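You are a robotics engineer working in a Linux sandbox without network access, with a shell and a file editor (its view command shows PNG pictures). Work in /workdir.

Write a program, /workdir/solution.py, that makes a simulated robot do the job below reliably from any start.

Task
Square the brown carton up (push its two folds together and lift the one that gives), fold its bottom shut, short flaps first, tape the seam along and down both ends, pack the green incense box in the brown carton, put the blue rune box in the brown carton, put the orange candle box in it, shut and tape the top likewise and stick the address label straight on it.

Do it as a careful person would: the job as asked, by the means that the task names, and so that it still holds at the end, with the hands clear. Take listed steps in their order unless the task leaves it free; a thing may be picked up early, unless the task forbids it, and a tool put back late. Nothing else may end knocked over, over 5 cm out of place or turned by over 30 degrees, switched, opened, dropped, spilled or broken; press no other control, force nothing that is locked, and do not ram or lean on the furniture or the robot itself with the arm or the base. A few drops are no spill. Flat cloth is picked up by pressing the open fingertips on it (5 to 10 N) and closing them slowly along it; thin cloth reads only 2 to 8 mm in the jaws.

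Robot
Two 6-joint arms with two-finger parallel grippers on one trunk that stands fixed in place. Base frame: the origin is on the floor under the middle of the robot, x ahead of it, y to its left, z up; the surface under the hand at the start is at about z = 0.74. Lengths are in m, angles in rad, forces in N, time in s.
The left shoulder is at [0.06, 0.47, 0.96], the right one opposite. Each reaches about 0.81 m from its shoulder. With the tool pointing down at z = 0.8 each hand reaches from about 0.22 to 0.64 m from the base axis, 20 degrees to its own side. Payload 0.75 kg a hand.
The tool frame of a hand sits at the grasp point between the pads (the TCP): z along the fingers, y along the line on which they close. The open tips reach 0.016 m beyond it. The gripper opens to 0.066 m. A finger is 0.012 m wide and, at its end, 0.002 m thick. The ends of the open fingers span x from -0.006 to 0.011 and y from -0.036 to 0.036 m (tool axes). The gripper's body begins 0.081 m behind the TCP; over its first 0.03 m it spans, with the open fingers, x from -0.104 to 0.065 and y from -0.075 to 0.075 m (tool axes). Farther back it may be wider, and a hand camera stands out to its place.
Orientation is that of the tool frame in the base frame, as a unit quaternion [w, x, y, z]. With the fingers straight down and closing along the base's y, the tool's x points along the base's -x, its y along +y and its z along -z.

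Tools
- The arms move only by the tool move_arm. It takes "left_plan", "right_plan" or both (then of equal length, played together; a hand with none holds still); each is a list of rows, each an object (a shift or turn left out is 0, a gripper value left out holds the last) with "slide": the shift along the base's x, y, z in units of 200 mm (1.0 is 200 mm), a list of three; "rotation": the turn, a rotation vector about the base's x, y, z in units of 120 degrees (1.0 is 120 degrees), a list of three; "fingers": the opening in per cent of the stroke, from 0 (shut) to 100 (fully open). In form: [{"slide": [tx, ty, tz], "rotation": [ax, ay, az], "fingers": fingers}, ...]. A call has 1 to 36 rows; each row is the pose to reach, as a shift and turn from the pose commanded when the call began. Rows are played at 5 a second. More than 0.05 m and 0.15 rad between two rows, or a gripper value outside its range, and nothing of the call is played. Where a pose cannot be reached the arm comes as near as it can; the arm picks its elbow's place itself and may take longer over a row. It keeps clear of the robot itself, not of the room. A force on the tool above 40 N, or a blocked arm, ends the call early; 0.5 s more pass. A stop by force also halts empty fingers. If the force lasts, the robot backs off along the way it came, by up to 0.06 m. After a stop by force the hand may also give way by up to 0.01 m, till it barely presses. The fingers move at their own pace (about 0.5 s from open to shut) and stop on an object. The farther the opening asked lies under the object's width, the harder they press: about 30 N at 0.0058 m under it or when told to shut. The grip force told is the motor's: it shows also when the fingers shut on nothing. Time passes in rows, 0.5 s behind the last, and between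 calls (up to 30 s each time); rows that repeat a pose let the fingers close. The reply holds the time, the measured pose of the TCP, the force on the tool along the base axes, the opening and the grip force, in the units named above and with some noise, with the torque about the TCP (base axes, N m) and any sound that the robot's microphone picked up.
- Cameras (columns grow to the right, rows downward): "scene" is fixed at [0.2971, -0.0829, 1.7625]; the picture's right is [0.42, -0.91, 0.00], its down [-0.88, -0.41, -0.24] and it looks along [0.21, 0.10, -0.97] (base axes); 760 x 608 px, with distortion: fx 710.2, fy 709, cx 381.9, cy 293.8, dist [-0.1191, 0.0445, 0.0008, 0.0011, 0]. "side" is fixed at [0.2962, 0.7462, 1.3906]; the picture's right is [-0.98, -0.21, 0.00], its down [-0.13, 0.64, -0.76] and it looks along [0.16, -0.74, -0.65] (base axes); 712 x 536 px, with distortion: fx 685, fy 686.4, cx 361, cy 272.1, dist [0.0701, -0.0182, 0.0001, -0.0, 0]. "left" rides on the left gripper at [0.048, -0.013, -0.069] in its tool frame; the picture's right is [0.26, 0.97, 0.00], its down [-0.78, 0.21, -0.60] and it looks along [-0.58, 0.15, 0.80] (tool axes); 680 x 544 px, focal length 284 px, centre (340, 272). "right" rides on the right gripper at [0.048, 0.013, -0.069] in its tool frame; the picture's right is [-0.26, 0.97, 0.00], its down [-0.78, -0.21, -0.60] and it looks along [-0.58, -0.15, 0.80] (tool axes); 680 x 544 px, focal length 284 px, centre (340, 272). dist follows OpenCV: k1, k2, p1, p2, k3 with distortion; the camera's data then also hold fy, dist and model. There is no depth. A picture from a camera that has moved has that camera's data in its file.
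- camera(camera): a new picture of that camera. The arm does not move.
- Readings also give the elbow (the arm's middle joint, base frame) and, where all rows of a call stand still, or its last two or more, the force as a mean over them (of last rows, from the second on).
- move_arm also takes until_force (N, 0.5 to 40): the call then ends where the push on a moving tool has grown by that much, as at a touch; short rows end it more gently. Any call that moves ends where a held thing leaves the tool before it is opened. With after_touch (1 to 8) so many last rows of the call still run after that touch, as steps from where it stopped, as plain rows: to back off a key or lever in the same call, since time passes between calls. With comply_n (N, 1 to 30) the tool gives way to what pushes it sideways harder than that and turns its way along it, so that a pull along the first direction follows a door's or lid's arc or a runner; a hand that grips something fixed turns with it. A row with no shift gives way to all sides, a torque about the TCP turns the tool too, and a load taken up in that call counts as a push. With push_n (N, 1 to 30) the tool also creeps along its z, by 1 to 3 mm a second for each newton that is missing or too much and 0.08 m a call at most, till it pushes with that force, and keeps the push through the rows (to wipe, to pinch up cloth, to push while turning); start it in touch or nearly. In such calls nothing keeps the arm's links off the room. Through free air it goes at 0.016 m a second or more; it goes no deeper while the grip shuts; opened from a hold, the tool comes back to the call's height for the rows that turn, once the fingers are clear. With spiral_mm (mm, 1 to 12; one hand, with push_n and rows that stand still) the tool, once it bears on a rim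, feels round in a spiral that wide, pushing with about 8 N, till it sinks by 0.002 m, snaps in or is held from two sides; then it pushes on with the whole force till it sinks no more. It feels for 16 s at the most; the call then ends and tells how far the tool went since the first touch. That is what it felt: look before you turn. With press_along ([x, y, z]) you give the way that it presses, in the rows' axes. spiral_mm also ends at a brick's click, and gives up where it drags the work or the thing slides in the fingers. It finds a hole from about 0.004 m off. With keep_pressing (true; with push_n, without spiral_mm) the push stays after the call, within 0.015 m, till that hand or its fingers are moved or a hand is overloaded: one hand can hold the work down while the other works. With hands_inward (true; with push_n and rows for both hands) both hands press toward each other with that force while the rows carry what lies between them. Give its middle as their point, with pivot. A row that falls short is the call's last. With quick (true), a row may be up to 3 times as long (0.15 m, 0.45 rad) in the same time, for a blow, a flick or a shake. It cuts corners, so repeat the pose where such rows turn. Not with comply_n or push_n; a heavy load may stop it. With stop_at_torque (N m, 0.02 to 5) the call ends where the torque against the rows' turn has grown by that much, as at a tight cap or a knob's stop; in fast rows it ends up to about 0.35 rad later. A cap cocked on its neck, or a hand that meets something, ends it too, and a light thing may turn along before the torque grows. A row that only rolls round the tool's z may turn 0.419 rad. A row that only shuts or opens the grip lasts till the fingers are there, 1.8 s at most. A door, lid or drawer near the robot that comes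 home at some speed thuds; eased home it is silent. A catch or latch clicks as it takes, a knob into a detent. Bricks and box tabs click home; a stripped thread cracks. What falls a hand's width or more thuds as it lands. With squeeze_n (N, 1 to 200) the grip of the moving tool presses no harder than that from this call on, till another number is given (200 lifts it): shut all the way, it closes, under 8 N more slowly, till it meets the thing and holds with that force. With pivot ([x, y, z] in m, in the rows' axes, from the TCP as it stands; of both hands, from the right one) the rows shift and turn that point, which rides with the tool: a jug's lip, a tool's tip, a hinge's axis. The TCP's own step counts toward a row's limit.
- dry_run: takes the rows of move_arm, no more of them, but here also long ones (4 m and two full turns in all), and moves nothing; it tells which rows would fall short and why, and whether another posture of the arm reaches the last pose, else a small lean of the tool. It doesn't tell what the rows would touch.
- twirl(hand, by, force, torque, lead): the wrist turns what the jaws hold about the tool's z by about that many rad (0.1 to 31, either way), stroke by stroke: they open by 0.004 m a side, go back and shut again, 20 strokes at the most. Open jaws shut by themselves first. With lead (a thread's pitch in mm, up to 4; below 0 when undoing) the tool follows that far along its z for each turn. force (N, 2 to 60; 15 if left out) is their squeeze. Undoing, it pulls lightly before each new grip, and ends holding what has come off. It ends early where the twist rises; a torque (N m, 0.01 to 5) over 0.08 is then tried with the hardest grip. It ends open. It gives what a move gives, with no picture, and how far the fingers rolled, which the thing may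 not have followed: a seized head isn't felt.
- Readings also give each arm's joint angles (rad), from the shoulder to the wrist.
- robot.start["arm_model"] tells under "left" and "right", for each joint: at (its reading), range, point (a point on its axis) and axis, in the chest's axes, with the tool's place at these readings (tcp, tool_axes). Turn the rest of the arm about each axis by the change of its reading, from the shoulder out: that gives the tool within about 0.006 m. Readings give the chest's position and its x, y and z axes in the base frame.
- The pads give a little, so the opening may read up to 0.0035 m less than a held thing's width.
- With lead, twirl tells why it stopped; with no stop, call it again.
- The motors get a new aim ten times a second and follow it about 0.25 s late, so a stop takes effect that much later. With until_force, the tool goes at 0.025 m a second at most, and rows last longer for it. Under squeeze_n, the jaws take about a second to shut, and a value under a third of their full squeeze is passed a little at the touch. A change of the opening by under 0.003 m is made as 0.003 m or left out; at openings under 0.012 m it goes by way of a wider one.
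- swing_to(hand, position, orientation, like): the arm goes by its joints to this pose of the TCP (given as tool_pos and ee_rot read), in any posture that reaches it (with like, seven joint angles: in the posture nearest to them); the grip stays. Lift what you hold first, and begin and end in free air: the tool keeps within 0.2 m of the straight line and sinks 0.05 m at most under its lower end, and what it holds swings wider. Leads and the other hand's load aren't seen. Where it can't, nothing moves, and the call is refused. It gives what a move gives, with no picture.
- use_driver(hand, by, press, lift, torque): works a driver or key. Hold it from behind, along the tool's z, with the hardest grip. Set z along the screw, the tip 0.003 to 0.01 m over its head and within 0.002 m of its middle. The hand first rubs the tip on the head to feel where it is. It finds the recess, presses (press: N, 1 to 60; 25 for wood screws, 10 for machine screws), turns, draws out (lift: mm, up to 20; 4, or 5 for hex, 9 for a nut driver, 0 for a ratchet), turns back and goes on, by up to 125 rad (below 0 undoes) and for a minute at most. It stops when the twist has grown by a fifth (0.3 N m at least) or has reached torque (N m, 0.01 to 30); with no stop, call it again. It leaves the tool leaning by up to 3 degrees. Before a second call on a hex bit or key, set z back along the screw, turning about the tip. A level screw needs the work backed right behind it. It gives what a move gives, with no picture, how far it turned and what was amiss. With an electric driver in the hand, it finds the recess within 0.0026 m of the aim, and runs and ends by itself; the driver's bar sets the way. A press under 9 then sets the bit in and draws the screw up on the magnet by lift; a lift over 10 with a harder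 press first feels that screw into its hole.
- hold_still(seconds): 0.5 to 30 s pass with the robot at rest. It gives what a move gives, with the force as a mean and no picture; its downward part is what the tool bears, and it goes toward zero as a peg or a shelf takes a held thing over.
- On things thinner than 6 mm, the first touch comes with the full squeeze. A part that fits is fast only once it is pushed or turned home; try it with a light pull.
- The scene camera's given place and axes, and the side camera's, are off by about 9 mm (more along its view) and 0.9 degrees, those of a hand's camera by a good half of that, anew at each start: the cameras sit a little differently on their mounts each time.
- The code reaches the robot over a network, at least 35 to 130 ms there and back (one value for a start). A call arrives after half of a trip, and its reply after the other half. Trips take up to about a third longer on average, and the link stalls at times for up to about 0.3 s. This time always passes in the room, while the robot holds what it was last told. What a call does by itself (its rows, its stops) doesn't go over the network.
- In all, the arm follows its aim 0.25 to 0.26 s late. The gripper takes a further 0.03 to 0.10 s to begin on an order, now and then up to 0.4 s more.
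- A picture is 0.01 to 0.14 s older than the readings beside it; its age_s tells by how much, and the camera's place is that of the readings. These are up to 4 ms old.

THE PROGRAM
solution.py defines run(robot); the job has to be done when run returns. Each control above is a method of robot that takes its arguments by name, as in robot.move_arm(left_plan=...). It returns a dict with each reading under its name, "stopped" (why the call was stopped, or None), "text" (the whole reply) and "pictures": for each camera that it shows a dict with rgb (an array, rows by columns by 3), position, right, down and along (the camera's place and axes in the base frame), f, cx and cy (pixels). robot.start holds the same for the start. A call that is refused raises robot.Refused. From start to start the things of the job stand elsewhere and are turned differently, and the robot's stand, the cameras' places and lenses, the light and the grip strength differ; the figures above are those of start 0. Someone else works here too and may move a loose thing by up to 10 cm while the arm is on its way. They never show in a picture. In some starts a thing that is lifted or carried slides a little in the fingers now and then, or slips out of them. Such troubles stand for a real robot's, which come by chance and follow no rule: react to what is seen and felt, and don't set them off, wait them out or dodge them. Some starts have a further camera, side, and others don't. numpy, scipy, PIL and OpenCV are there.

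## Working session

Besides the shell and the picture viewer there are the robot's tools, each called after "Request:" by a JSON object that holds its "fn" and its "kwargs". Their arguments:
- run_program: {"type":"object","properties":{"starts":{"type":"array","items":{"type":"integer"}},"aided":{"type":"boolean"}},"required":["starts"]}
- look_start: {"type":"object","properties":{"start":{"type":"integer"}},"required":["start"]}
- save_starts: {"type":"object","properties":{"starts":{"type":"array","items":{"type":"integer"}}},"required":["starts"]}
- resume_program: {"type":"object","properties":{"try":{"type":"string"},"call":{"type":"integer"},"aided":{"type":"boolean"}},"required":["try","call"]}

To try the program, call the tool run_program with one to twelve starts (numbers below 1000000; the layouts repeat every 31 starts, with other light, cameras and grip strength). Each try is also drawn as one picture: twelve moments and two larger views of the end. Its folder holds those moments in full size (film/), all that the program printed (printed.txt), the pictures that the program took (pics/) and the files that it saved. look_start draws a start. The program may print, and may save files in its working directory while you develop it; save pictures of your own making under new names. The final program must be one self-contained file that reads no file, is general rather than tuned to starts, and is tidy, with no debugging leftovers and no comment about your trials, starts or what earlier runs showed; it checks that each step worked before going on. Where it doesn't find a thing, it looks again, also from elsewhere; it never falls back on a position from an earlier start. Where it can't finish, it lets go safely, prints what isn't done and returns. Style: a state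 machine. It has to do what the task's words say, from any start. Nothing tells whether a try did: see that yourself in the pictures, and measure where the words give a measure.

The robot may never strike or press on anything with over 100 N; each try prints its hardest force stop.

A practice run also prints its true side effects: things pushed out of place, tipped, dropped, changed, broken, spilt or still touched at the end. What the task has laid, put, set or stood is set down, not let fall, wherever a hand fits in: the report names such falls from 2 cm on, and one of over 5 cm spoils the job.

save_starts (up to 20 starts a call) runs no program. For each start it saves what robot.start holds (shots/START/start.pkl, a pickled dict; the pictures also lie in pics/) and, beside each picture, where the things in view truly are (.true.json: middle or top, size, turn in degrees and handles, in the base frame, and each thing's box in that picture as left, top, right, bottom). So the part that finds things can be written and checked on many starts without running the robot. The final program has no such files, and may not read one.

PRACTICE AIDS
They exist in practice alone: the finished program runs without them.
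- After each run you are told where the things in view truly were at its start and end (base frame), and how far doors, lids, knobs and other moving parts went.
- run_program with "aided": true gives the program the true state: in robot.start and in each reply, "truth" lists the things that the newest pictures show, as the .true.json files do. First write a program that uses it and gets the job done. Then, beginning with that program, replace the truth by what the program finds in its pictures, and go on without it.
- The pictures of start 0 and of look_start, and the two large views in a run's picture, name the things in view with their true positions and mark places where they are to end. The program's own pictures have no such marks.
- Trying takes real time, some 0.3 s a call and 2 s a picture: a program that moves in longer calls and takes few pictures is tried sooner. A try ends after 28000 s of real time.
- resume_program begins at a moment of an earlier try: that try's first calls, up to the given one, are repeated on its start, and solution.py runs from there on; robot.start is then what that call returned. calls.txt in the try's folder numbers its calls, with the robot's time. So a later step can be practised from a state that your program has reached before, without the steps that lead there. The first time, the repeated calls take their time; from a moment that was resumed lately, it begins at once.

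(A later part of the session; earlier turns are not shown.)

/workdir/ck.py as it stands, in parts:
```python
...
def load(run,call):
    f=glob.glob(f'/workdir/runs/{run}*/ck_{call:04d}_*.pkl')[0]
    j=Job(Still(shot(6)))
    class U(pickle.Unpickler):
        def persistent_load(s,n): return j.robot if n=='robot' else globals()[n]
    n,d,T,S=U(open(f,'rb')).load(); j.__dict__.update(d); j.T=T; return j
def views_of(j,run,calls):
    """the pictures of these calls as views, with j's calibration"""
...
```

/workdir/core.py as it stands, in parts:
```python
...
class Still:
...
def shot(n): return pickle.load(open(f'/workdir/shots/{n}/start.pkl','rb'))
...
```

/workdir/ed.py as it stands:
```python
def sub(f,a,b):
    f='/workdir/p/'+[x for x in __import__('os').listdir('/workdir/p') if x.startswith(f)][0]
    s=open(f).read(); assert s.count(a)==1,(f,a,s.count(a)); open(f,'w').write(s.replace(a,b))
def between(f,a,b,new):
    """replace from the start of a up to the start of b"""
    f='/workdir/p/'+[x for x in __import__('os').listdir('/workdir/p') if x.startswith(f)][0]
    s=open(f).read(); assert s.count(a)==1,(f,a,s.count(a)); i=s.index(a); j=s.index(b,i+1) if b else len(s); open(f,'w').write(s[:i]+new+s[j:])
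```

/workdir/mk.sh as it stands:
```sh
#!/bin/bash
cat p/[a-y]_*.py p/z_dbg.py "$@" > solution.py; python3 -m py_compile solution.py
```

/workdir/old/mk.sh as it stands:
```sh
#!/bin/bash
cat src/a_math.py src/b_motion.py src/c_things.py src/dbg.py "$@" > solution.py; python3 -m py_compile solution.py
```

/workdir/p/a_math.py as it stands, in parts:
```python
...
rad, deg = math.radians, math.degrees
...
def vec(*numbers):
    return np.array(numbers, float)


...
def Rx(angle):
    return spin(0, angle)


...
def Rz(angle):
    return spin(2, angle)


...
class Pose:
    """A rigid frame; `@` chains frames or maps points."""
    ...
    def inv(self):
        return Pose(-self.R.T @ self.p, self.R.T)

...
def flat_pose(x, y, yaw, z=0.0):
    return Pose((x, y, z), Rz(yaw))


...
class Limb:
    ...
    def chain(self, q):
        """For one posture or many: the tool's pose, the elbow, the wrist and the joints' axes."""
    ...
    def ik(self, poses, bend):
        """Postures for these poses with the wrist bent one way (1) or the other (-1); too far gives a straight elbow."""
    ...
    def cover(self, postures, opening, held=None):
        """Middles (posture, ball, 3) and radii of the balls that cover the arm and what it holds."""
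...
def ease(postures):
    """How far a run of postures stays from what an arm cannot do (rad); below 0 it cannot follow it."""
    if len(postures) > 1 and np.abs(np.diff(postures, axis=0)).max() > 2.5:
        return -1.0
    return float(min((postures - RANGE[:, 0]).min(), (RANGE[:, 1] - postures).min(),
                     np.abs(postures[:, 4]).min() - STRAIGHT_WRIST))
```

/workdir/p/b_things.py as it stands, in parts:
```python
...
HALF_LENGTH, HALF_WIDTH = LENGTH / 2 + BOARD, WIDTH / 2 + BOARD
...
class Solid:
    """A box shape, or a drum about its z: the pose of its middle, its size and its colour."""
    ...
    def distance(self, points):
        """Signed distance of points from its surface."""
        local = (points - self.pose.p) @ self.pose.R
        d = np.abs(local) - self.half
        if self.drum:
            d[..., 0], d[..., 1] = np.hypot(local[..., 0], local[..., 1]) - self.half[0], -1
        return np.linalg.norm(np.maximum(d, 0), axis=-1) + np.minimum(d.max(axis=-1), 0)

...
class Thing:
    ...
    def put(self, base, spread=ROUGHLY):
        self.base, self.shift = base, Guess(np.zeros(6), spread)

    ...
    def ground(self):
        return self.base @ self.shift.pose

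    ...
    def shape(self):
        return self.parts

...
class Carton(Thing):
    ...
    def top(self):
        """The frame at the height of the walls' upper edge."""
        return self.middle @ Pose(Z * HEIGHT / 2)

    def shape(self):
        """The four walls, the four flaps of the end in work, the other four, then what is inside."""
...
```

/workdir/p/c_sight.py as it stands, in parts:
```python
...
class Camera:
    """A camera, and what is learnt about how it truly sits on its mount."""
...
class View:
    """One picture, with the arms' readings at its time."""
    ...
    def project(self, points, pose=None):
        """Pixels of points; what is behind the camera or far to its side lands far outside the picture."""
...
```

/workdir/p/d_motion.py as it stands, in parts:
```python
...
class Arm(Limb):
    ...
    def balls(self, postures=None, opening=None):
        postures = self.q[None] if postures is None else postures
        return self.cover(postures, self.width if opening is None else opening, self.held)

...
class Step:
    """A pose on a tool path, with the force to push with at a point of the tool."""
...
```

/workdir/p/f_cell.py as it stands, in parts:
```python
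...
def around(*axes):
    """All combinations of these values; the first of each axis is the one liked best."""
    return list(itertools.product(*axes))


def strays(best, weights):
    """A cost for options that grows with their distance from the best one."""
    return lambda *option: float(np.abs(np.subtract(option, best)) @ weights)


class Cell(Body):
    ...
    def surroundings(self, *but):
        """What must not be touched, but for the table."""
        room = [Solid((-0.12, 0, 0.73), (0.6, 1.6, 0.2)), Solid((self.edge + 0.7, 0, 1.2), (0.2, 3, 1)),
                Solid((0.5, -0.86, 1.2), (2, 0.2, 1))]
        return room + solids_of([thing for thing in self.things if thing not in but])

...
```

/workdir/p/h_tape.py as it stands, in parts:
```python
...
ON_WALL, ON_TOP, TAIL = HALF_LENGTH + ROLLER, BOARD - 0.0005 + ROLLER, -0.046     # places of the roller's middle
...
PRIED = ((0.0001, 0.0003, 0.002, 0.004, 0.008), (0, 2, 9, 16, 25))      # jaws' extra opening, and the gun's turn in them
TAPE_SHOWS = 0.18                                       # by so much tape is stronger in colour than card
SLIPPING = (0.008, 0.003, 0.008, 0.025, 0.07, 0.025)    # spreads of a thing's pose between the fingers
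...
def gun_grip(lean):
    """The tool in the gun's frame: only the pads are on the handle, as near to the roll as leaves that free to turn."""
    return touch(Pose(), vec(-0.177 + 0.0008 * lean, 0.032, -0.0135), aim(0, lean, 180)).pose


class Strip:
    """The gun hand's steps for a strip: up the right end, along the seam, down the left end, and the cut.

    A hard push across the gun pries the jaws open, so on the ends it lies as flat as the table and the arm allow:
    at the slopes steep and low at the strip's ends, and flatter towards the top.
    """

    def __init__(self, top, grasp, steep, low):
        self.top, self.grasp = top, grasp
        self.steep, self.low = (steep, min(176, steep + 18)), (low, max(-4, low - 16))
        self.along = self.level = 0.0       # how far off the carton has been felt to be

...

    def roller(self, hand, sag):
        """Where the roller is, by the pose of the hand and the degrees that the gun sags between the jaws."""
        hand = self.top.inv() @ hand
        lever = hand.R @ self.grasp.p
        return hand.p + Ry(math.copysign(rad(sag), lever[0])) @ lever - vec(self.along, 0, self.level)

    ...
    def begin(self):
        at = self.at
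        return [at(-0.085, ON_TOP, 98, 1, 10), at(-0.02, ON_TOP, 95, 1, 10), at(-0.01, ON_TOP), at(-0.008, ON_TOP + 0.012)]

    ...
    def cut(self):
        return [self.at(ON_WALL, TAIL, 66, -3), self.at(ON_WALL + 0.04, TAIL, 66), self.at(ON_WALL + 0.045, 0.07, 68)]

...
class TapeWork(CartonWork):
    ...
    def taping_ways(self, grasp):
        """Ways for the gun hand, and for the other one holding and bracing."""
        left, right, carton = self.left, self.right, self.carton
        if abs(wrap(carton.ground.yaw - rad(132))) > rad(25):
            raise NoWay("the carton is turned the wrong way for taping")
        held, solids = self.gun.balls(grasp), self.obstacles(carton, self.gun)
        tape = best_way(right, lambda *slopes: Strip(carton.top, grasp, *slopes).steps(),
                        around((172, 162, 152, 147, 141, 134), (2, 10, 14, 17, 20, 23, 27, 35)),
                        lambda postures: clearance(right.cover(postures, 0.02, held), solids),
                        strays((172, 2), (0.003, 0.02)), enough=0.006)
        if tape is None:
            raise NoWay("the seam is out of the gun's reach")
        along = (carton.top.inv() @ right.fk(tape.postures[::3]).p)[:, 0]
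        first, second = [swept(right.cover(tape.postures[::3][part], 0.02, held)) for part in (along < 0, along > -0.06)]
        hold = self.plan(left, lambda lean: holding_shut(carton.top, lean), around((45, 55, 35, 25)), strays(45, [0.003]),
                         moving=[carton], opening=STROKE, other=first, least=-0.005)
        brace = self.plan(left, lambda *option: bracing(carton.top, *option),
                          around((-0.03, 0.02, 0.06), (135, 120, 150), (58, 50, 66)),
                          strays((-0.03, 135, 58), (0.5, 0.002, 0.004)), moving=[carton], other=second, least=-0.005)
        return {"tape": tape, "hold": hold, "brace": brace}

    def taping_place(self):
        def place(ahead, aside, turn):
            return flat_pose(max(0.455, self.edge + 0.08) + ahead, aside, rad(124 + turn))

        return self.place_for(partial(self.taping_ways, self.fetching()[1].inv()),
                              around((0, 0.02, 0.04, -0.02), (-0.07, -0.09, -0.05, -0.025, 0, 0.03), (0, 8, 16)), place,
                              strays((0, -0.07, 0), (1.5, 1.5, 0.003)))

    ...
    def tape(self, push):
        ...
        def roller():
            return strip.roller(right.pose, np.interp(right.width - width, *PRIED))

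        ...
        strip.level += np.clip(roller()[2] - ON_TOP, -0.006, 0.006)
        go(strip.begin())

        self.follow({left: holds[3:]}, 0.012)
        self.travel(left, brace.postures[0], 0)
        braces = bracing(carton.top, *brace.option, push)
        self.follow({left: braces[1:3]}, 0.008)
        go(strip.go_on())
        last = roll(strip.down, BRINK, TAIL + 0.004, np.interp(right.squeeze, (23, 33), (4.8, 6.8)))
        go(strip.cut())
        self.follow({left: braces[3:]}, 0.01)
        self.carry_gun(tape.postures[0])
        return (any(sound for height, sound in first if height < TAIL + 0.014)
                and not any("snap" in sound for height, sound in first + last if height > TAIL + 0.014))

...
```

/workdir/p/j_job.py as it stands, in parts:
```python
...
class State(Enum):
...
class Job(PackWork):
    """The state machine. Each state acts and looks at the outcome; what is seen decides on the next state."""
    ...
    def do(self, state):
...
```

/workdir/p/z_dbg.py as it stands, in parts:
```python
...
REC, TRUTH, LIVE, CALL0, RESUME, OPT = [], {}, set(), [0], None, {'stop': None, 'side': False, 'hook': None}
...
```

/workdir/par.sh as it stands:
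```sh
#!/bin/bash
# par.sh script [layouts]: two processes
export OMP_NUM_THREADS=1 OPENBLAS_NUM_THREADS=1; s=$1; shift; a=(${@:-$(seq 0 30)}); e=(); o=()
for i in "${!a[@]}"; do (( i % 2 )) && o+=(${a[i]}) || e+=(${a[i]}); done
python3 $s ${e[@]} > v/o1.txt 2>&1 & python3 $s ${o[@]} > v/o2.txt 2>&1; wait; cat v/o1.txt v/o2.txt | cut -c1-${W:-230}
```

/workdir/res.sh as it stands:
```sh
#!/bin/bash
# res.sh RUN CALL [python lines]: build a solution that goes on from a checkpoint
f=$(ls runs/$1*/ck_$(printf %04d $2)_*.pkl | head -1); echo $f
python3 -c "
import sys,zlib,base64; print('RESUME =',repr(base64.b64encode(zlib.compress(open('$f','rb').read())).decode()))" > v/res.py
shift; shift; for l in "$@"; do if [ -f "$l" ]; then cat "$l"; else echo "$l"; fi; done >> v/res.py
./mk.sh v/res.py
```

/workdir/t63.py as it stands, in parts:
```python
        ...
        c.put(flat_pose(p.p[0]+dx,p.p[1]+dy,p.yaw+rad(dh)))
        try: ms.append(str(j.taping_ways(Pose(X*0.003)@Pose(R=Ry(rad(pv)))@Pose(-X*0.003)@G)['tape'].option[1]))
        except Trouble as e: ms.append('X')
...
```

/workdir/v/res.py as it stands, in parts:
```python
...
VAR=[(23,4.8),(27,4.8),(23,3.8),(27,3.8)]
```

Request:
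{"fn": "resume_program", "kwargs": {"try": "113_start230", "call": 604, "aided": true}}

```text
start 230: the program ran to its end; ended at 1564 s after 240 calls; force stops 0; side effects: order gun is still touched; order gun does not stay where it was left; picture: runs/118_start230/film.png
truly, at the start (base frame, m): brown carton middle [0.465, 0.085, 0.742], turned -90.0 degrees; green incense box middle [0.408, 0.453, 0.762], turned -174.0 degrees; brown carton inside top [0.42, 0.085, 0.818], turned -90.0 degrees; blue rune box middle [0.663, -0.45, 0.765], turned 102.0 degrees; orange candle box middle [0.572, -0.493, 0.774], turned 113.0 degrees; address label middle [0.416, 0.318, 0.824], turned -177.0 degrees; brown carton left bottom flap middle [0.38, 0.12, 0.748], turned to 0.0 degrees (shut 90.0, open 0.0); brown carton front bottom flap middle [0.376, 0.085, 0.742], turned to 0.0 degrees (shut 90.0, open 0.0); label feeder middle [0.418, 0.292, 0.786], turned -177.0 degrees; brown carton left wall middle [0.465, 0.12, 0.748], turned to 2.0 degrees (shut 90.0, open 0.0); brown carton back bottom flap middle [0.376, -0.065, 0.751], turned to 0.0 degrees (shut 90.0, open 0.0); brown carton left top flap middle [0.55, 0.12, 0.748], turned to 0.0 degrees (shut 90.0, open 0.0); order board middle [0.414, 0.353, 0.744], turned -177.0 degrees; brown carton front top flap middle [0.554, 0.085, 0.742], turned to 0.0 degrees (shut 90.0, open 0.0); brown carton back wall middle [0.465, -0.065, 0.751], turned to 178.0 degrees (shut 90.0, open 0.0); brown carton back top flap middle [0.554, -0.065, 0.751], turned to 0.0 degrees (shut 90.0, open 0.0)
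truly, at the end (base frame, m): brown carton middle [0.531, -0.038, 0.792], turned -57.0 degrees; green incense box middle [0.432, -0.107, 0.76], turned 125.0 degrees; address label middle [0.416, 0.318, 0.824], turned -177.0 degrees; brown carton front top flap middle [0.499, -0.059, 0.843], turned to 90.2 degrees (shut 90.0, open 0.0); brown carton left top flap middle [0.426, -0.019, 0.839], turned to 89.9 degrees (shut 90.0, open 0.0); red tape gun middle [0.571, -0.244, 1.006], turned 106.0 degrees; brown carton back top flap middle [0.434, -0.102, 0.843], turned to 90.1 degrees (shut 90.0, open 0.0); brown carton right top flap middle [0.507, -0.142, 0.839], turned to 89.9 degrees (shut 90.0, open 0.0); brown carton left wall middle [0.405, 0.013, 0.792], turned to 89.7 degrees (shut 90.0, open 0.0); brown carton back wall middle [0.402, -0.123, 0.792], turned to 90.3 degrees (shut 90.0, open 0.0); carton leaflet middle [0.815, 0.01, 0.873], turned -90.0 degrees; label feeder middle [0.418, 0.292, 0.786], turned -177.0 degrees; tape gun board middle [0.528, -0.418, 0.744], turned 107.0 degrees; order board middle [0.414, 0.353, 0.744], turned -177.0 degrees
truly, parts that move: brown carton left bottom flap turns from 90 (shut) to 0 (open) degrees: 0 at the start, 0 to 0 on the way, 0 at the end; brown carton front bottom flap turns from 90 (shut) to 0 (open) degrees: 0 at the start, 0 to 90 on the way, 90 at the end; brown carton left wall turns from 90 (shut) to 0 (open) degrees: 2 at the start, 2 to 89.7 on the way, 89.7 at the end; brown carton back bottom flap turns from 90 (shut) to 0 (open) degrees: 0 at the start, 0 to 0 on the way, 0 at the end; brown carton left top flap turns from 90 (shut) to 0 (open) degrees: 0 at the start, 0 to 90 on the way, 89.9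 at the end; brown carton front top flap turns from 90 (shut) to 0 (open) degrees: 0 at the start, 0 to 90.3 on the way, 90.2 at the end; brown carton back wall turns from 90 (shut) to 0 (open) degrees: 178 at the start, 90.3 to 178 on the way, 90.3 at the end; brown carton back top flap turns from 90 (shut) to 0 (open) degrees: 0 at the start, 0 to 90.3 on the way, 90.1 at the end
```

```bash
cd /workdir && sed -E 's/ M \(.*//; s/^(    \([0-9, ]*\)).* (1[34][0-9],-?[0-9]+[^ ]* .*)/\1 \2/' runs/118_start230/log.txt | cut -c1-260 | head -90
```

```text
[23, 4.8]
    (147, 2) 144,-1rrrr 127,-13 127,-15 127,-30/-4r 127,-46/-6 186,60/-6S
604 TAPE rg0.69/9(-1,2,-4) rg0.55/9(1,1,-0) cf0.84 OK
[27, 4.8]
    (141, 2) 137,7rrrr 126,-6 126,-7 126,-39/-8 198,60/-7S
669 TAPE rg0.55/8(-1,5,-2) cf0.73 OK
[23, 3.8]
    (141, 27) 137,8rrrr 127,-8 126,-4 127,-24 126,-34 190,63/-4S
725 TAPE rg0.54/7(-7,1,-2) rg0.55/7(-7,-0,-2) cf0.45 OK
[27, 3.8]
    (141, 2) 137,10rrrr 127,-7 127,-5 127,-31/-6 126,-36/-6 198,63/-6S
781 TAPE rg0.56/5(-8,-1,-1) rg0.58/5(-10,-1,-2) cf0.44 OK
calls 844 cpu 14
```

```bash
cd /workdir && export OMP_NUM_THREADS=1 OPENBLAS_NUM_THREADS=1 && cat > t64.py <<'E'
exec(open('/workdir/ck.py').read())
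ims=[]
run='115_start230'
st_,rec=pickle.load(open(f'runs/{run}/rec.pkl','rb'))
for call in (670,731,792):
    j=load(run,call); calls=[604+i+1 for i,r in enumerate(rec) if r[0]=='camera' and r[1]=='left' and call-4<=604+i<call]
    v=views_of(j,run,calls)[-1]; p=v.project(j.carton.top@vec(HALF_LENGTH-0.02,0,-0.02)[None])[0].astype(int)
    im=cv2.imread(v.file)[max(0,p[1]-60):p[1]+60,max(0,p[0]-70):p[0]+70]; ims.append(cv2.resize(im,None,fx=3,fy=3,interpolation=cv2.INTER_CUBIC))
cv2.imwrite('v/a.png',np.hstack(ims))
E
python3 t64.py; ls runs/118_start230/film | head -20
```

```text
00_1099s.png
01_1119s.png
02_1134s.png
03_1196s.png
04_1243s.png
05_1311s.png
06_1347s.png
07_1355s.png
08_1454s.png
09_1459s.png
10_1544s.png
11_1564s.png
```

View /workdir/v/a.png

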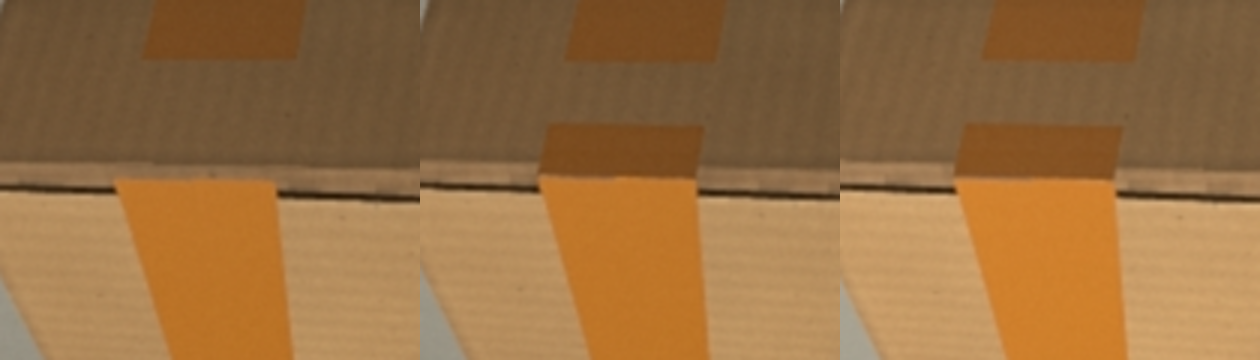

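```bash
cd /workdir && export OMP_NUM_THREADS=1 OPENBLAS_NUM_THREADS=1 && cat > t62.py <<'E'
exec(open('/workdir/ck.py').read())
j=load('116_start230',668); r=j.right; c=j.carton
for G,name in((gun_grip(-15).inv(),'nominal'),(r.grasp,'held'),(gun_grip(-22).inv(),'22')):
  held=j.gun.balls(G); solids=[j.table]+j.surroundings(c,j.gun); n=len(held)+10
  for x in (0.455,0.475):
    c.put(flat_pose(x,-0.07,rad(124),c.ground.p[2]))
    for bank in (0,4,8,12):
      out=[]
      for z,off in ((-0.007,0.014),(-0.025,0),(-0.046,0)):
        for s in range(-10,30,2):
            gun=c.top@Pose((ON_WALL+off,0,z),Rx(rad(bank))@Rx(rad(-90))@Rz(rad(180-s))); q=r.ik([gun@G.inv()],-1); mid,rr=r.cover(q,0.02,held)
            d=np.min([so.distance(mid[0])-rr for so in solids],0); b=d.argmin()
            if d.min()>0.003: break
            last=b-(len(rr)-n-12)
        out.append(f's{s} ball{last} e{ease(q):.2f} wz{r.chain(q)[2][0,2]:.3f}')
      print(name,x,bank,' | '.join(out))
E
python3 t62.py
```

```text
nominal 0.455 0 s2 ball11 e0.15 wz0.873 | s10 ball11 e0.20 wz0.874 | s18 ball11 e0.21 wz0.870
nominal 0.455 4 s-4 ball7 e0.14 wz0.873 | s4 ball11 e0.18 wz0.874 | s12 ball11 e0.19 wz0.871
nominal 0.455 8 s-6 ball7 e0.16 wz0.881 | s-2 ball7 e0.17 wz0.873 | s6 ball11 e0.17 wz0.870
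nominal 0.455 12 s-8 ball7 e0.17 wz0.890 | s-4 ball7 e0.18 wz0.881 | s2 ball7 e0.16 wz0.874
nominal 0.475 0 s2 ball11 e0.14 wz0.873 | s10 ball11 e0.19 wz0.874 | s18 ball11 e0.20 wz0.870
nominal 0.475 4 s-4 ball7 e0.13 wz0.873 | s4 ball11 e0.17 wz0.874 | s12 ball11 e0.17 wz0.871
nominal 0.475 8 s-6 ball7 e0.14 wz0.881 | s-2 ball7 e0.15 wz0.873 | s6 ball11 e0.15 wz0.870
nominal 0.475 12 s-8 ball7 e0.16 wz0.890 | s-4 ball7 e0.17 wz0.881 | s2 ball7 e0.15 wz0.874
held 0.455 0 s12 ball4 e0.19 wz0.904 | s6 ball11 e0.13 wz0.870 | s14 ball11 e0.16 wz0.870
held 0.455 4 s8 ball4 e0.18 wz0.907 | s2 ball11 e0.13 wz0.873 | s10 ball11 e0.14 wz0.874
held 0.455 8 s6 ball4 e0.18 wz0.915 | s-2 ball7 e0.12 wz0.875 | s6 ball9 e0.13 wz0.876
held 0.455 12 s4 ball4 e0.18 wz0.923 | s-4 ball7 e0.13 wz0.883 | s2 ball9 e0.12 wz0.878
held 0.475 0 s0 ball11 e0.08 wz0.872 | s6 ball11 e0.12 wz0.870 | s14 ball11 e0.14 wz0.870
held 0.475 4 s-4 ball7 e0.08 wz0.874 | s2 ball11 e0.12 wz0.873 | s10 ball11 e0.13 wz0.874
held 0.475 8 s-6 ball7 e0.09 wz0.882 | s-2 ball7 e0.11 wz0.875 | s4 ball11 e0.10 wz0.871
held 0.475 12 s-8 ball7 e0.10 wz0.890 | s-4 ball7 e0.12 wz0.883 | s2 ball7 e0.11 wz0.878
22 0.455 0 s2 ball11 e0.18 wz0.873 | s10 ball11 e0.21 wz0.870 | s22 ball11 e0.24 wz0.871
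22 0.455 4 s-4 ball7 e0.17 wz0.873 | s4 ball11 e0.20 wz0.872 | s16 ball11 e0.22 wz0.873
22 0.455 8 s-6 ball7 e0.18 wz0.882 | s-2 ball7 e0.19 wz0.872 | s8 ball11 e0.19 wz0.871
22 0.455 12 s-8 ball7 e0.20 wz0.891 | s-4 ball7 e0.20 wz0.881 | s2 ball7 e0.18 wz0.872
22 0.475 0 s2 ball11 e0.17 wz0.873 | s10 ball11 e0.20 wz0.870 | s22 ball11 e0.22 wz0.871
22 0.475 4 s-4 ball7 e0.16 wz0.873 | s4 ball11 e0.19 wz0.872 | s14 ball11 e0.19 wz0.870
22 0.475 8 s-6 ball7 e0.17 wz0.882 | s-2 ball7 e0.18 wz0.872 | s8 ball11 e0.18 wz0.871
22 0.475 12 s-8 ball7 e0.18 wz0.891 | s-4 ball7 e0.19 wz0.881 | s2 ball7 e0.17 wz0.872
```

```bash
cd /workdir && export OMP_NUM_THREADS=1 OPENBLAS_NUM_THREADS=1 && cat > e1.py <<'E'
from ed import *
between('h', "    A hard push across the gun pries", "    def roller(self, hand, sag):", '''    A push across the gun pries the jaws open, so on the ends it lies as flat as the table and the arm allow:
    at the slopes steep and low at the strip's ends, and flatter towards the top. On the left end it may bank,
    which lifts the wrist over the robot's base.
    """

    def __init__(self, top, grasp, steep, low, bank):
        self.top, self.grasp, self.bank = top, grasp, bank
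        self.steep, self.low = (steep, min(176, steep + 18)), (low, max(-4, low - 16))
        self.along = self.level = 0.0       # how far off the carton has been felt to be

    def at(self, x, z, slope=92, ahead=0.0, down=0.0, bank=0.0):
        gun = self.top @ Pose(R=Rx(rad(bank))) @ Pose((x + self.along, 0, z + self.level), Rx(rad(-90)) @ Rz(rad(180 - slope)))
        return Step(gun @ self.grasp.inv(), self.top.R @ vec(ahead, 0, -down), self.grasp.p)

    def up(self, z, force=0.0, off=0.0):
        return self.at(-ON_WALL - off, z, np.interp(z, (TAIL, 0), self.steep), force)

    def down(self, z, force=0.0, off=0.0):
        return self.at(ON_WALL + off, z, np.interp(z, (TAIL, 0), self.low), -force, bank=self.bank)

''')
sub('h', "return [self.at(ON_WALL, TAIL, 66, -3), self.at(ON_WALL + 0.04, TAIL, 66), self.at(ON_WALL + 0.045, 0.07, 68)]",
 "at = self.at\n        return [at(ON_WALL, TAIL, 66, -3, bank=self.bank), at(ON_WALL + 0.04, TAIL, 66), at(ON_WALL + 0.045, 0.07, 68)]")
sub('h', """                        around((172, 162, 152, 147, 141, 134), (2, 10, 14, 17, 20, 23, 27, 35)),
""", """                        [(steep, *rest) for steep in (172, 162, 152, 147, 141, 134) for rest in DESCENTS],
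""")
sub('h', "strays((172, 2), (0.003, 0.02))", "strays((172, 2, 0), (0.002, 0.012, 0.008))")
sub('h', "TAPE_SHOWS = 0.18 ", "DESCENTS = ((2, 0), (6, 4), (10, 4), (10, 7), (14, 4), (14, 7), (18, 7), (23, 7), (30, 7))   # the gun's slope and bank\nTAPE_SHOWS = 0.18 ")
sub('h', "np.interp(right.squeeze, (23, 33), (4.8, 6.8))", "np.interp(right.squeeze, (23, 33), (5.5, 7))")
sub('h', """                              strays((0, -0.07, 0), (1.5, 1.5, 0.003)))""", """                              strays((0.02, -0.09, 0) if self.carton.bottom_shut else (0, -0.07, 0), (1.5, 1.5, 0.003)))""")
sub('h', "around((0, 0.02, 0.04, -0.02), (-0.07, -0.09, -0.05, -0.025, 0, 0.03), (0, 8, 16))", "around((0, 0.02, 0.04, -0.02), (-0.07, -0.09, -0.05, -0.025, 0, 0.03), (0, 8, 16))")
E
python3 e1.py; sed -i "s/\['tape'\].option\[1\]))/['tape'].option[1:]).replace(', ','b').strip('()'))/" t63.py; ./par.sh t63.py; cat > v/t3.py <<'E'
def _h(j):
    for k in range(VAR): j.tries = 3; j.do(State.TAPE); j.tape_laid = False
OPT['hook'] = _h
E
./res.sh 113_start230 604 v/tt.py v/t3.py "VAR=3"
```

```text
0 e0.33 0.475 -0.090 124 turn0.96 18s t(147,10,7)e0.23r1.3 h(35,)e0.38r2.4 b(0.06,135,58)e0.26r1.0 10b7,10b7,10b7,10b7,10b7,10b7,10b7 lab None
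2 e0.30 0.475 -0.090 124 turn0.96 18s t(141,10,7)e0.23r1.6 h(35,)e0.38r2.4 b(0.06,135,58)e0.26r1.0 10b7,10b7,10b7,10b7,10b7,10b7,10b7 lab None
4 e0.25 0.495 -0.090 124 turn0.96 20s t(147,10,7)e0.21r1.4 h(35,)e0.39r2.4 b(0.06,135,58)e0.18r1.0 10b7,10b7,10b7,10b7,10b7,10b7,10b4 lab None
6 e0.30 0.475 -0.090 124 turn0.96 19s t(141,10,7)e0.23r1.6 h(35,)e0.38r2.4 b(0.06,135,58)e0.26r1.0 10b7,10b7,10b7,10b7,10b7,10b7,10b7 lab None
8 e0.29 0.475 -0.090 124 turn0.96 18s t(141,10,7)e0.19r2.3 h(35,)e0.38r2.4 b(0.06,135,58)e0.26r1.0 10b7,10b7,10b7,10b7,10b7,10b4,10b7 lab None
10 e0.26 0.475 -0.090 124 turn0.96 17s t(147,10,7)e0.23r1.6 h(35,)e0.38r2.4 b(0.06,135,58)e0.26r1.0 10b7,10b7,10b7,10b7,10b7,10b7,10b7 lab None
12 e0.28 0.475 -0.090 124 turn0.90 18s t(141,10,7)e0.23r1.6 h(35,)e0.38r2.4 b(0.06,135,58)e0.26r1.0 10b7,10b7,10b7,10b7,10b7,10b7,10b7 lab None
14 e0.23 0.475 -0.090 124 turn0.90 17s t(141,10,7)e0.23r1.6 h(35,)e0.38r2.4 b(0.06,135,58)e0.26r1.0 10b7,10b7,10b7,10b7,10b7,10b7,10b7 lab None
16 e0.18 0.455 -0.070 124 turn0.90 19s t(147,10,7)e0.18r0.8 h(35,)e0.31r2.4 b(0.02,135,58)e0.22r1.2 10b7,23b7,10b7,23b7,10b7,23b7,10b7 lab None
18 e0.30 0.475 -0.090 124 turn0.96 19s t(141,10,7)e0.23r1.6 h(35,)e0.38r2.4 b(0.06,135,58)e0.26r1.0 10b7,10b7,10b7,10b7,10b7,10b7,10b7 lab None
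20 e0.24 0.475 -0.090 124 turn0.96 18s t(147,10,7)e0.23r1.6 h(35,)e0.38r2.4 b(0.06,135,58)e0.26r1.0 10b7,10b7,10b7,10b7,10b7,10b7,10b7 lab None
22 e0.24 0.475 -0.090 124 turn0.96 17s t(147,10,7)e0.23r1.6 h(35,)e0.38r2.4 b(0.06,135,58)e0.26r1.0 10b7,10b7,10b7,10b7,10b7,10b7,10b7 lab None
24 e0.30 0.475 -0.090 124 turn0.96 19s t(141,10,7)e0.23r1.6 h(35,)e0.38r2.4 b(0.06,135,58)e0.26r1.0 10b7,10b7,10b7,10b7,10b7,10b7,10b7 lab ('(460,0)', 120, 1.0)
26 e0.29 0.475 -0.070 124 turn0.91 20s t(141,10,7)e0.17r1.6 h(35,)e0.34r2.4 b(0.06,135,58)e0.30r1.0 10b7,10b7,10b7,10b7,10b7,10b7,10b7 lab None
28 e0.20 0.475 -0.090 124 turn0.94 18s t(147,10,7)e0.23r1.6 h(35,)e0.38r2.4 b(0.06,135,58)e0.26r1.0 10b7,10b7,10b7,10b7,10b7,10b7,10b7 lab None
30 e0.29 0.475 -0.090 124 turn0.96 17s t(141,10,7)e0.23r1.6 h(35,)e0.38r2.4 b(0.06,135,58)e0.26r1.0 10b7,10b7,10b7,10b7,10b7,10b7,10b7 lab None
1 e0.24 0.475 -0.090 124 turn0.96 18s t(141,10,7)e0.23r1.6 h(35,)e0.38r2.4 b(0.06,135,58)e0.26r1.0 10b7,10b7,10b7,10b7,10b7,10b7,10b7 lab None
3 e0.36 0.475 -0.090 124 turn0.93 19s t(141,10,7)e0.23r1.6 h(35,)e0.38r2.4 b(0.06,135,58)e0.26r1.0 10b7,10b7,10b7,10b7,10b7,10b7,10b7 lab None
5 e0.33 0.475 -0.070 124 turn0.94 21s t(141,10,7)e0.17r1.6 h(35,)e0.34r2.4 b(0.06,135,58)e0.30r1.0 10b7,10b7,10b7,10b7,10b7,10b7,10b7 lab None
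7 e0.30 0.475 -0.090 124 turn0.95 19s t(141,10,7)e0.23r1.6 h(35,)e0.38r2.4 b(0.06,135,58)e0.26r1.0 10b7,10b7,10b7,10b7,10b7,10b7,10b7 lab ('(420,0)', 165, 0.98)
9 e0.30 0.475 -0.090 124 turn0.94 18s t(141,10,7)e0.23r1.6 h(35,)e0.38r2.4 b(0.06,135,58)e0.26r1.0 10b7,10b7,10b7,10b7,10b7,10b7,10b7 lab None
11 e0.34 0.475 -0.090 124 turn0.96 17s t(141,10,7)e0.23r1.6 h(35,)e0.38r2.4 b(0.06,135,58)e0.26r1.0 10b7,10b7,10b7,10b7,10b7,10b7,10b7 lab None
13 e0.32 0.475 -0.090 124 turn0.96 17s t(141,10,7)e0.23r1.6 h(35,)e0.38r2.4 b(0.06,135,58)e0.26r1.0 10b7,10b7,10b7,10b7,10b7,10b7,10b7 lab None
15 e0.25 0.475 -0.090 124 turn0.96 16s t(147,10,7)e0.23r1.6 h(35,)e0.38r2.4 b(0.06,135,58)e0.26r1.0 10b7,10b7,10b7,10b7,10b7,10b7,10b7 lab None
17 e0.26 0.475 -0.090 124 turn0.96 18s t(141,10,7)e0.23r1.6 h(35,)e0.38r2.4 b(0.06,135,58)e0.26r1.0 10b7,10b7,10b7,10b7,10b7,10b7,10b7 lab None
19 e0.34 0.475 -0.090 124 turn0.96 18s t(141,10,7)e0.19r2.3 h(35,)e0.38r2.4 b(0.06,135,58)e0.26r1.0 10b7,10b7,10b7,10b7,10b7,10b4,10b7 lab ('(435,-80)', 165, 0.96)
21 e0.30 0.475 -0.070 124 turn0.96 19s t(147,10,7)e0.17r1.3 h(35,)e0.34r2.4 b(0.06,135,58)e0.30r1.0 10b7,10b7,10b7,10b7,10b7,10b7,10b7 lab ('(420,0)', 90, 0.96)
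23 e0.30 0.475 -0.090 124 turn0.96 18s t(147,10,7)e0.23r1.6 h(35,)e0.38r2.4 b(0.06,135,58)e0.26r1.0 10b7,10b7,10b7,10b7,10b7,10b7,10b7 lab None
25 e0.29 0.475 -0.090 124 turn0.96 18s t(147,10,7)e0.19r2.3 h(35,)e0.38r2.4 b(0.06,135,58)e0.26r1.0 10b7,10b7,10b7,10b7,10b7,10b4,10b7 lab None
27 e0.22 0.475 -0.090 124 turn0.96 18s t(141,10,7)e0.23r1.6 h(35,)e0.38r2.4 b(0.06,135,58)e0.26r1.0 10b7,10b7,10b7,10b7,10b7,10b7,10b7 lab None
29 e0.30 0.475 -0.070 124 turn0.96 19s t(141,10,7)e0.17r1.6 h(35,)e0.34r2.4 b(0.06,135,58)e0.30r1.0 10b7,10b7,10b7,10b7,10b7,10b7,10b7 lab None
runs/113_start230/ck_0604_TAPE.pkl
```

Request:
{"fn": "resume_program", "kwargs": {"try": "113_start230", "call": 604, "aided": true}}

```text
start 230: the program ran to its end; ended at 1452 s after 178 calls; force stops 0; side effects: order gun is still touched; order gun does not stay where it was left; picture: runs/119_start230/film.png
truly, at the start (base frame, m): brown carton middle [0.465, 0.085, 0.742], turned -90.0 degrees; green incense box middle [0.408, 0.453, 0.762], turned -174.0 degrees; brown carton inside top [0.42, 0.085, 0.818], turned -90.0 degrees; blue rune box middle [0.663, -0.45, 0.765], turned 102.0 degrees; orange candle box middle [0.572, -0.493, 0.774], turned 113.0 degrees; address label middle [0.416, 0.318, 0.824], turned -177.0 degrees; brown carton left bottom flap middle [0.38, 0.12, 0.748], turned to 0.0 degrees (shut 90.0, open 0.0); brown carton front bottom flap middle [0.376, 0.085, 0.742], turned to 0.0 degrees (shut 90.0, open 0.0); label feeder middle [0.418, 0.292, 0.786], turned -177.0 degrees; brown carton left wall middle [0.465, 0.12, 0.748], turned to 2.0 degrees (shut 90.0, open 0.0); brown carton back bottom flap middle [0.376, -0.065, 0.751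], turned to 0.0 degrees (shut 90.0, open 0.0); brown carton left top flap middle [0.55, 0.12, 0.748], turned to 0.0 degrees (shut 90.0, open 0.0); order board middle [0.414, 0.353, 0.744], turned -177.0 degrees; brown carton front top flap middle [0.554, 0.085, 0.742], turned to 0.0 degrees (shut 90.0, open 0.0); brown carton back wall middle [0.465, -0.065, 0.751], turned to 178.0 degrees (shut 90.0, open 0.0); brown carton back top flap middle [0.554, -0.065, 0.751], turned to 0.0 degrees (shut 90.0, open 0.0)
truly, at the end (base frame, m): brown carton middle [0.527, -0.033, 0.792], turned -57.0 degrees; green incense box middle [0.428, -0.102, 0.76], turned 125.0 degrees; address label middle [0.416, 0.318, 0.824], turned -177.0 degrees; brown carton front top flap middle [0.495, -0.054, 0.843], turned to 90.3 degrees (shut 90.0, open 0.0); brown carton left top flap middle [0.423, -0.014, 0.839], turned to 90.0 degrees (shut 90.0, open 0.0); red tape gun middle [0.567, -0.243, 1.003], turned 112.0 degrees; brown carton back top flap middle [0.431, -0.097, 0.843], turned to 90.1 degrees (shut 90.0, open 0.0); brown carton right top flap middle [0.503, -0.137, 0.839], turned to 90.0 degrees (shut 90.0, open 0.0); brown carton left wall middle [0.402, 0.018, 0.792], turned to 89.7 degrees (shut 90.0, open 0.0); brown carton back wall middle [0.399, -0.118, 0.792], turned to 90.3 degrees (shut 90.0, open 0.0); carton leaflet middle [0.815, 0.01, 0.873], turned -90.0 degrees; label feeder middle [0.418, 0.292, 0.786], turned -177.0 degrees; tape gun board middle [0.528, -0.418, 0.744], turned 107.0 degrees; order board middle [0.414, 0.353, 0.744], turned -177.0 degrees
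truly, parts that move: brown carton left bottom flap turns from 90 (shut) to 0 (open) degrees: 0 at the start, 0 to 0 on the way, 0 at the end; brown carton front bottom flap turns from 90 (shut) to 0 (open) degrees: 0 at the start, 0 to 90 on the way, 90 at the end; brown carton left wall turns from 90 (shut) to 0 (open) degrees: 2 at the start, 2 to 89.7 on the way, 89.7 at the end; brown carton back bottom flap turns from 90 (shut) to 0 (open) degrees: 0 at the start, 0 to 0 on the way, 0 at the end; brown carton left top flap turns from 90 (shut) to 0 (open) degrees: 0 at the start, 0 to 90 on the way, 90 at the end; brown carton front top flap turns from 90 (shut) to 0 (open) degrees: 0 at the start, 0 to 90.3 on the way, 90.3 at the end; brown carton back wall turns from 90 (shut) to 0 (open) degrees: 178 at the start, 90.3 to 178 on the way, 90.3 at the end; brown carton back top flap turns from 90 (shut) to 0 (open) degrees: 0 at the start, 0 to 90.3 on the way, 90.1 at the end
```

```bash
cd /workdir && sed -E 's/ M \(.*//; s/^(    \([0-9, ]*\)).* (1[34][0-9],-?[0-9]+[^ ]* .*)/\1 \2/' runs/119_start230/log.txt | cut -c1-260 | head -90
```

```text
    (141, 23, 7) 139,5rrrr 127,-10r 126,-7 126,-33/-6 198,61/-7S
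604 TAPE rg0.68/9(-0,3,-6) rg0.54/9(0,3,-3) cf0.85 OK
    (141, 23, 7) 136,9rrrr 127,-7r 127,-7 127,-41/-8 206,62/-9S
662 TAPE rg0.56/7(2,3,-2) rg0.55/7(2,3,-3) cf0.73 OK
    (141, 23, 7) 139,9rrrr 127,-6 127,-7 127,-49/-10 211,59/-10S
722 TAPE rg0.55/4(-5,1,-2) rg0.57/4(-6,2,-2) cf0.72 OK
calls 782 cpu 11
```

```bash
cd /workdir && export OMP_NUM_THREADS=1 OPENBLAS_NUM_THREADS=1 && cat > t64.py <<'E'
exec(open('/workdir/ck.py').read())
run='115_start230'
st_,rec=pickle.load(open(f'runs/{run}/rec.pkl','rb'))
j=load(run,670); calls=[604+i+1 for i,r in enumerate(rec) if r[0]=='camera' and 660<=604+i<670]
ims=[]
for v in views_of(j,run,calls):
    if v.camera.name!='scene': continue
    im=cv2.imread(v.file); im=(255*(im/255.)**0.6).astype('u1')
    for x,col in ((0.18,(0,0,255)),(0.15,(0,255,0))):
        for p in v.project(np.linspace((x,-0.4,0.83),(x,0.4,0.83),17)): cv2.circle(im,tuple(np.int32(p)),1,col,-1)
    ims=[im]
s=shot(0); j=Job(Still(s))
if 'side' in s['pictures']:
    v=View(Camera('side'),s['pictures']['side'],j.arms); im=s['pictures']['side']['rgb'][...,::-1].copy(); im=(255*(im/255.)**0.6).astype('u1')
    for x,col in ((0.18,(0,0,255)),(0.15,(0,255,0))):
        for p in v.project(np.linspace((x,-0.4,0.83),(x,0.4,0.83),17)): cv2.circle(im,tuple(np.int32(p)),1,col,-1)
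    ims.append(cv2.copyMakeBorder(im,0,max(0,ims[0].shape[0]-im.shape[0]),0,0,0)[:ims[0].shape[0]])
cv2.imwrite('v/a.png',np.hstack(ims))
E
python3 t64.py
```

```text
(no output)
```

View /workdir/v/a.png

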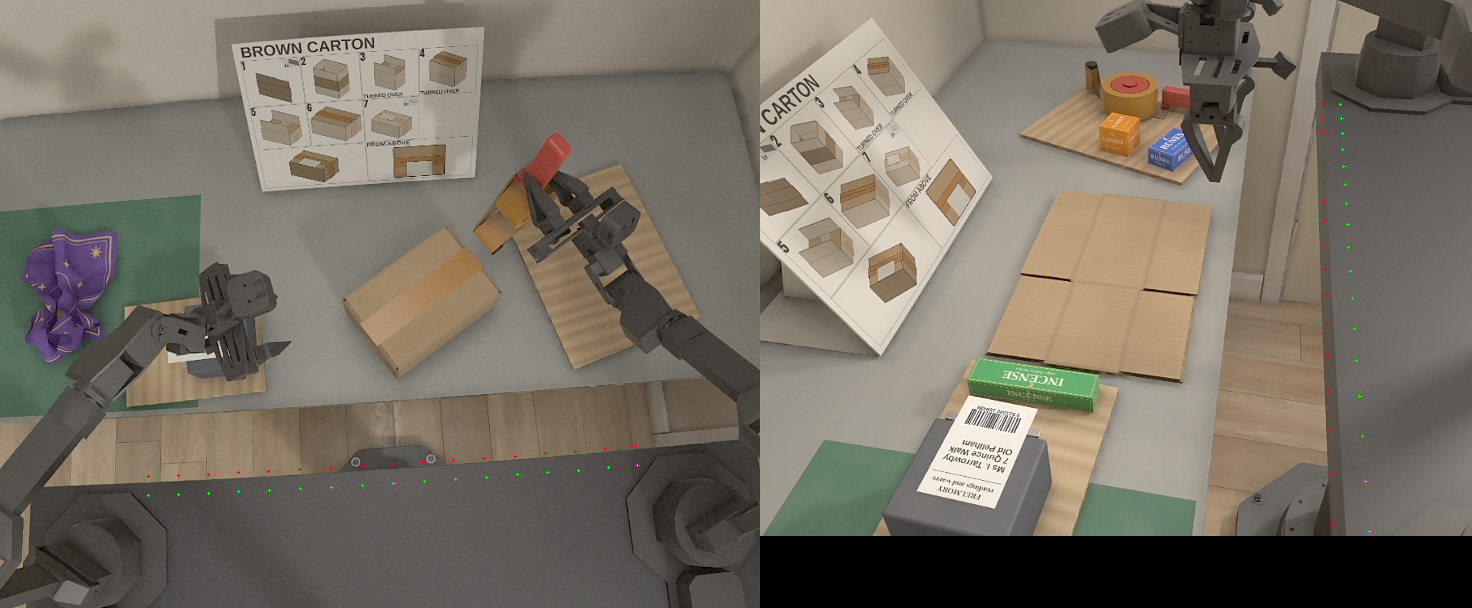

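```bash
cd /workdir && cat > e1.py <<'E'
from ed import *
sub('f', "Solid((-0.12, 0, 0.73), (0.6, 1.6, 0.2))", "Solid((-0.124, 0, 0.73), (0.6, 1.6, 0.2))")
E
python3 e1.py; cat > v/t3.py <<'E'
def _h(j):
    j.do(State.PUT_GUN); j.goal = flat_pose(0.475, -0.09, rad(124)); j.do(State.TURN); j.do(State.TAKE_GUN)
    for k in range(VAR):
        j.tries = 3; j.do(State.TAPE); j.do(State.INSPECT_TAPE); j.carton.taped = False
OPT['hook'] = _h
E
./res.sh 113_start230 604 v/tt.py v/t3.py "VAR=3"
```

```text
runs/113_start230/ck_0604_TAPE.pkl
```

Request:
{"fn": "resume_program", "kwargs": {"try": "113_start230", "call": 604, "aided": true}}

```text
start 230: the program ran to its end; ended at 1543 s after 246 calls; force stops 0; side effects: order gun is still touched; order gun does not stay where it was left; picture: runs/120_start230/film.png
truly, at the start (base frame, m): brown carton middle [0.465, 0.085, 0.742], turned -90.0 degrees; green incense box middle [0.408, 0.453, 0.762], turned -174.0 degrees; brown carton inside top [0.42, 0.085, 0.818], turned -90.0 degrees; blue rune box middle [0.663, -0.45, 0.765], turned 102.0 degrees; orange candle box middle [0.572, -0.493, 0.774], turned 113.0 degrees; address label middle [0.416, 0.318, 0.824], turned -177.0 degrees; brown carton left bottom flap middle [0.38, 0.12, 0.748], turned to 0.0 degrees (shut 90.0, open 0.0); brown carton front bottom flap middle [0.376, 0.085, 0.742], turned to 0.0 degrees (shut 90.0, open 0.0); label feeder middle [0.418, 0.292, 0.786], turned -177.0 degrees; brown carton left wall middle [0.465, 0.12, 0.748], turned to 2.0 degrees (shut 90.0, open 0.0); brown carton back bottom flap middle [0.376, -0.065, 0.751], turned to 0.0 degrees (shut 90.0, open 0.0); brown carton left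 top flap middle [0.55, 0.12, 0.748], turned to 0.0 degrees (shut 90.0, open 0.0); order board middle [0.414, 0.353, 0.744], turned -177.0 degrees; brown carton front top flap middle [0.554, 0.085, 0.742], turned to 0.0 degrees (shut 90.0, open 0.0); brown carton back wall middle [0.465, -0.065, 0.751], turned to 178.0 degrees (shut 90.0, open 0.0); brown carton back top flap middle [0.554, -0.065, 0.751], turned to 0.0 degrees (shut 90.0, open 0.0)
truly, at the end (base frame, m): brown carton middle [0.548, -0.051, 0.792], turned -56.0 degrees; green incense box middle [0.45, -0.122, 0.76], turned 127.0 degrees; address label middle [0.416, 0.318, 0.824], turned -177.0 degrees; red tape gun middle [0.603, -0.261, 1.014], turned 106.0 degrees; brown carton left top flap middle [0.443, -0.034, 0.839], turned to 90.0 degrees (shut 90.0, open 0.0); brown carton left wall middle [0.421, -0.003, 0.792], turned to 89.7 degrees (shut 90.0, open 0.0); brown carton right top flap middle [0.526, -0.156, 0.839], turned to 90.0 degrees (shut 90.0, open 0.0); label feeder middle [0.418, 0.292, 0.786], turned -177.0 degrees; brown carton front top flap middle [0.516, -0.073, 0.843], turned to 90.3 degrees (shut 90.0, open 0.0); brown carton right wall middle [0.548, -0.187, 0.792], turned to 89.7 degrees (shut 90.0, open 0.0); brown carton back top flap middle [0.453, -0.117, 0.843], turned to 90.1 degrees (shut 90.0, open 0.0); brown carton left bottom flap middle [0.443, -0.034, 0.745], turned to 89.7 degrees (shut 90.0, open 0.0); brown carton back wall middle [0.421, -0.139, 0.792], turned to 90.3 degrees (shut 90.0, open 0.0); order board middle [0.414, 0.353, 0.744], turned -177.0 degrees; tape gun board middle [0.528, -0.418, 0.744], turned 107.0 degrees; carton leaflet middle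 [0.815, 0.01, 0.873], turned -90.0 degrees
truly, parts that move: brown carton left bottom flap turns from 90 (shut) to 0 (open) degrees: 0 at the start, 0 to 89.7 on the way, 89.7 at the end; brown carton front bottom flap turns from 90 (shut) to 0 (open) degrees: 0 at the start, 0 to 90 on the way, 90 at the end; brown carton left wall turns from 90 (shut) to 0 (open) degrees: 2 at the start, 2 to 89.7 on the way, 89.7 at the end; brown carton back bottom flap turns from 90 (shut) to 0 (open) degrees: 0 at the start, 0 to 90 on the way, 90 at the end; brown carton left top flap turns from 90 (shut) to 0 (open) degrees: 0 at the start, 0 to 90 on the way, 90 at the end; brown carton front top flap turns from 90 (shut) to 0 (open) degrees: 0 at the start, 0 to 90.3 on the way, 90.3 at the end; brown carton back wall turns from 90 (shut) to 0 (open) degrees: 178 at the start, 90.3 to 178 on the way, 90.3 at the end; brown carton back top flap turns from 90 (shut) to 0 (open) degrees: 0 at the start, 0 to 90.3 on the way, 90.1 at the end
```

```bash
cd /workdir && sed -E 's/ M \(.*//' runs/120_start230/log.txt | cut -c1-360 | head -90
```

```text
604 PUT_GUN tr0.91
615 TURN cf0.86 w0.75
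630 TAKE_GUN cf0.26 w21.8
    (141, 10, 7) -146,-45 -126,-49 -126,-69/8rSr -125,-70/12 -126,-70/15 -126,-64/16 -126,-56/17r -126,-51/17 -125,-40/16Sr -126,-31/17r -126,-18/17 -126,-9/17r -98,21 -93,15r -4,24rrr 139,3rrrr 127,-6r 127,-8 126,-15 126,-27r 127,-44 193,62/-6S
646 TAPE rg0.68/9(-2,5,-6) rg0.75/9(2,5,-4) cf0.87 OK
717 INSPECT_TAPE #################0.48 #####0.41
    (141, 10, 4) -134,-47 -126,-48 -126,-54/4r -125,-58/9 -125,-59/12 -126,-60/15 -126,-54/16 -126,-50/16 -126,-39/16Sr -126,-30/16r -126,-18/17 -126,-9/16r -102,21 -94,16r -9,24rr 139,8rrrrr 126,-4r 126,-2 126,-10 127,-25r 127,-51/-5 196,65/-6S
720 TAPE rg0.77/8(-8,9,-5) rg0.56/7(-3,5,-3) cf0.71 OK
782 INSPECT_TAPE #################0.48 #####0.40
    (147, 10, 4) -136,-48 -126,-50 -126,-51rSr -126,-52/7 -126,-51/10 -127,-45/12Sr -125,-37/12 -127,-38/13 -126,-34/14r -127,-25/14 -126,-15/15r -126,-9/15 -106,26 -97,15r -9,27rr 144,4rrrrr 127,-9 127,-9r 127,-20 127,-30r 126,-57/-6Sr 196,63/-7S
785 TAPE rg0.76/7(-7,7,-6) rg0.74/6(-2,4,-4) cf0.71 OK
847 INSPECT_TAPE #################0.50 #####0.41
calls 850 cpu 14
```

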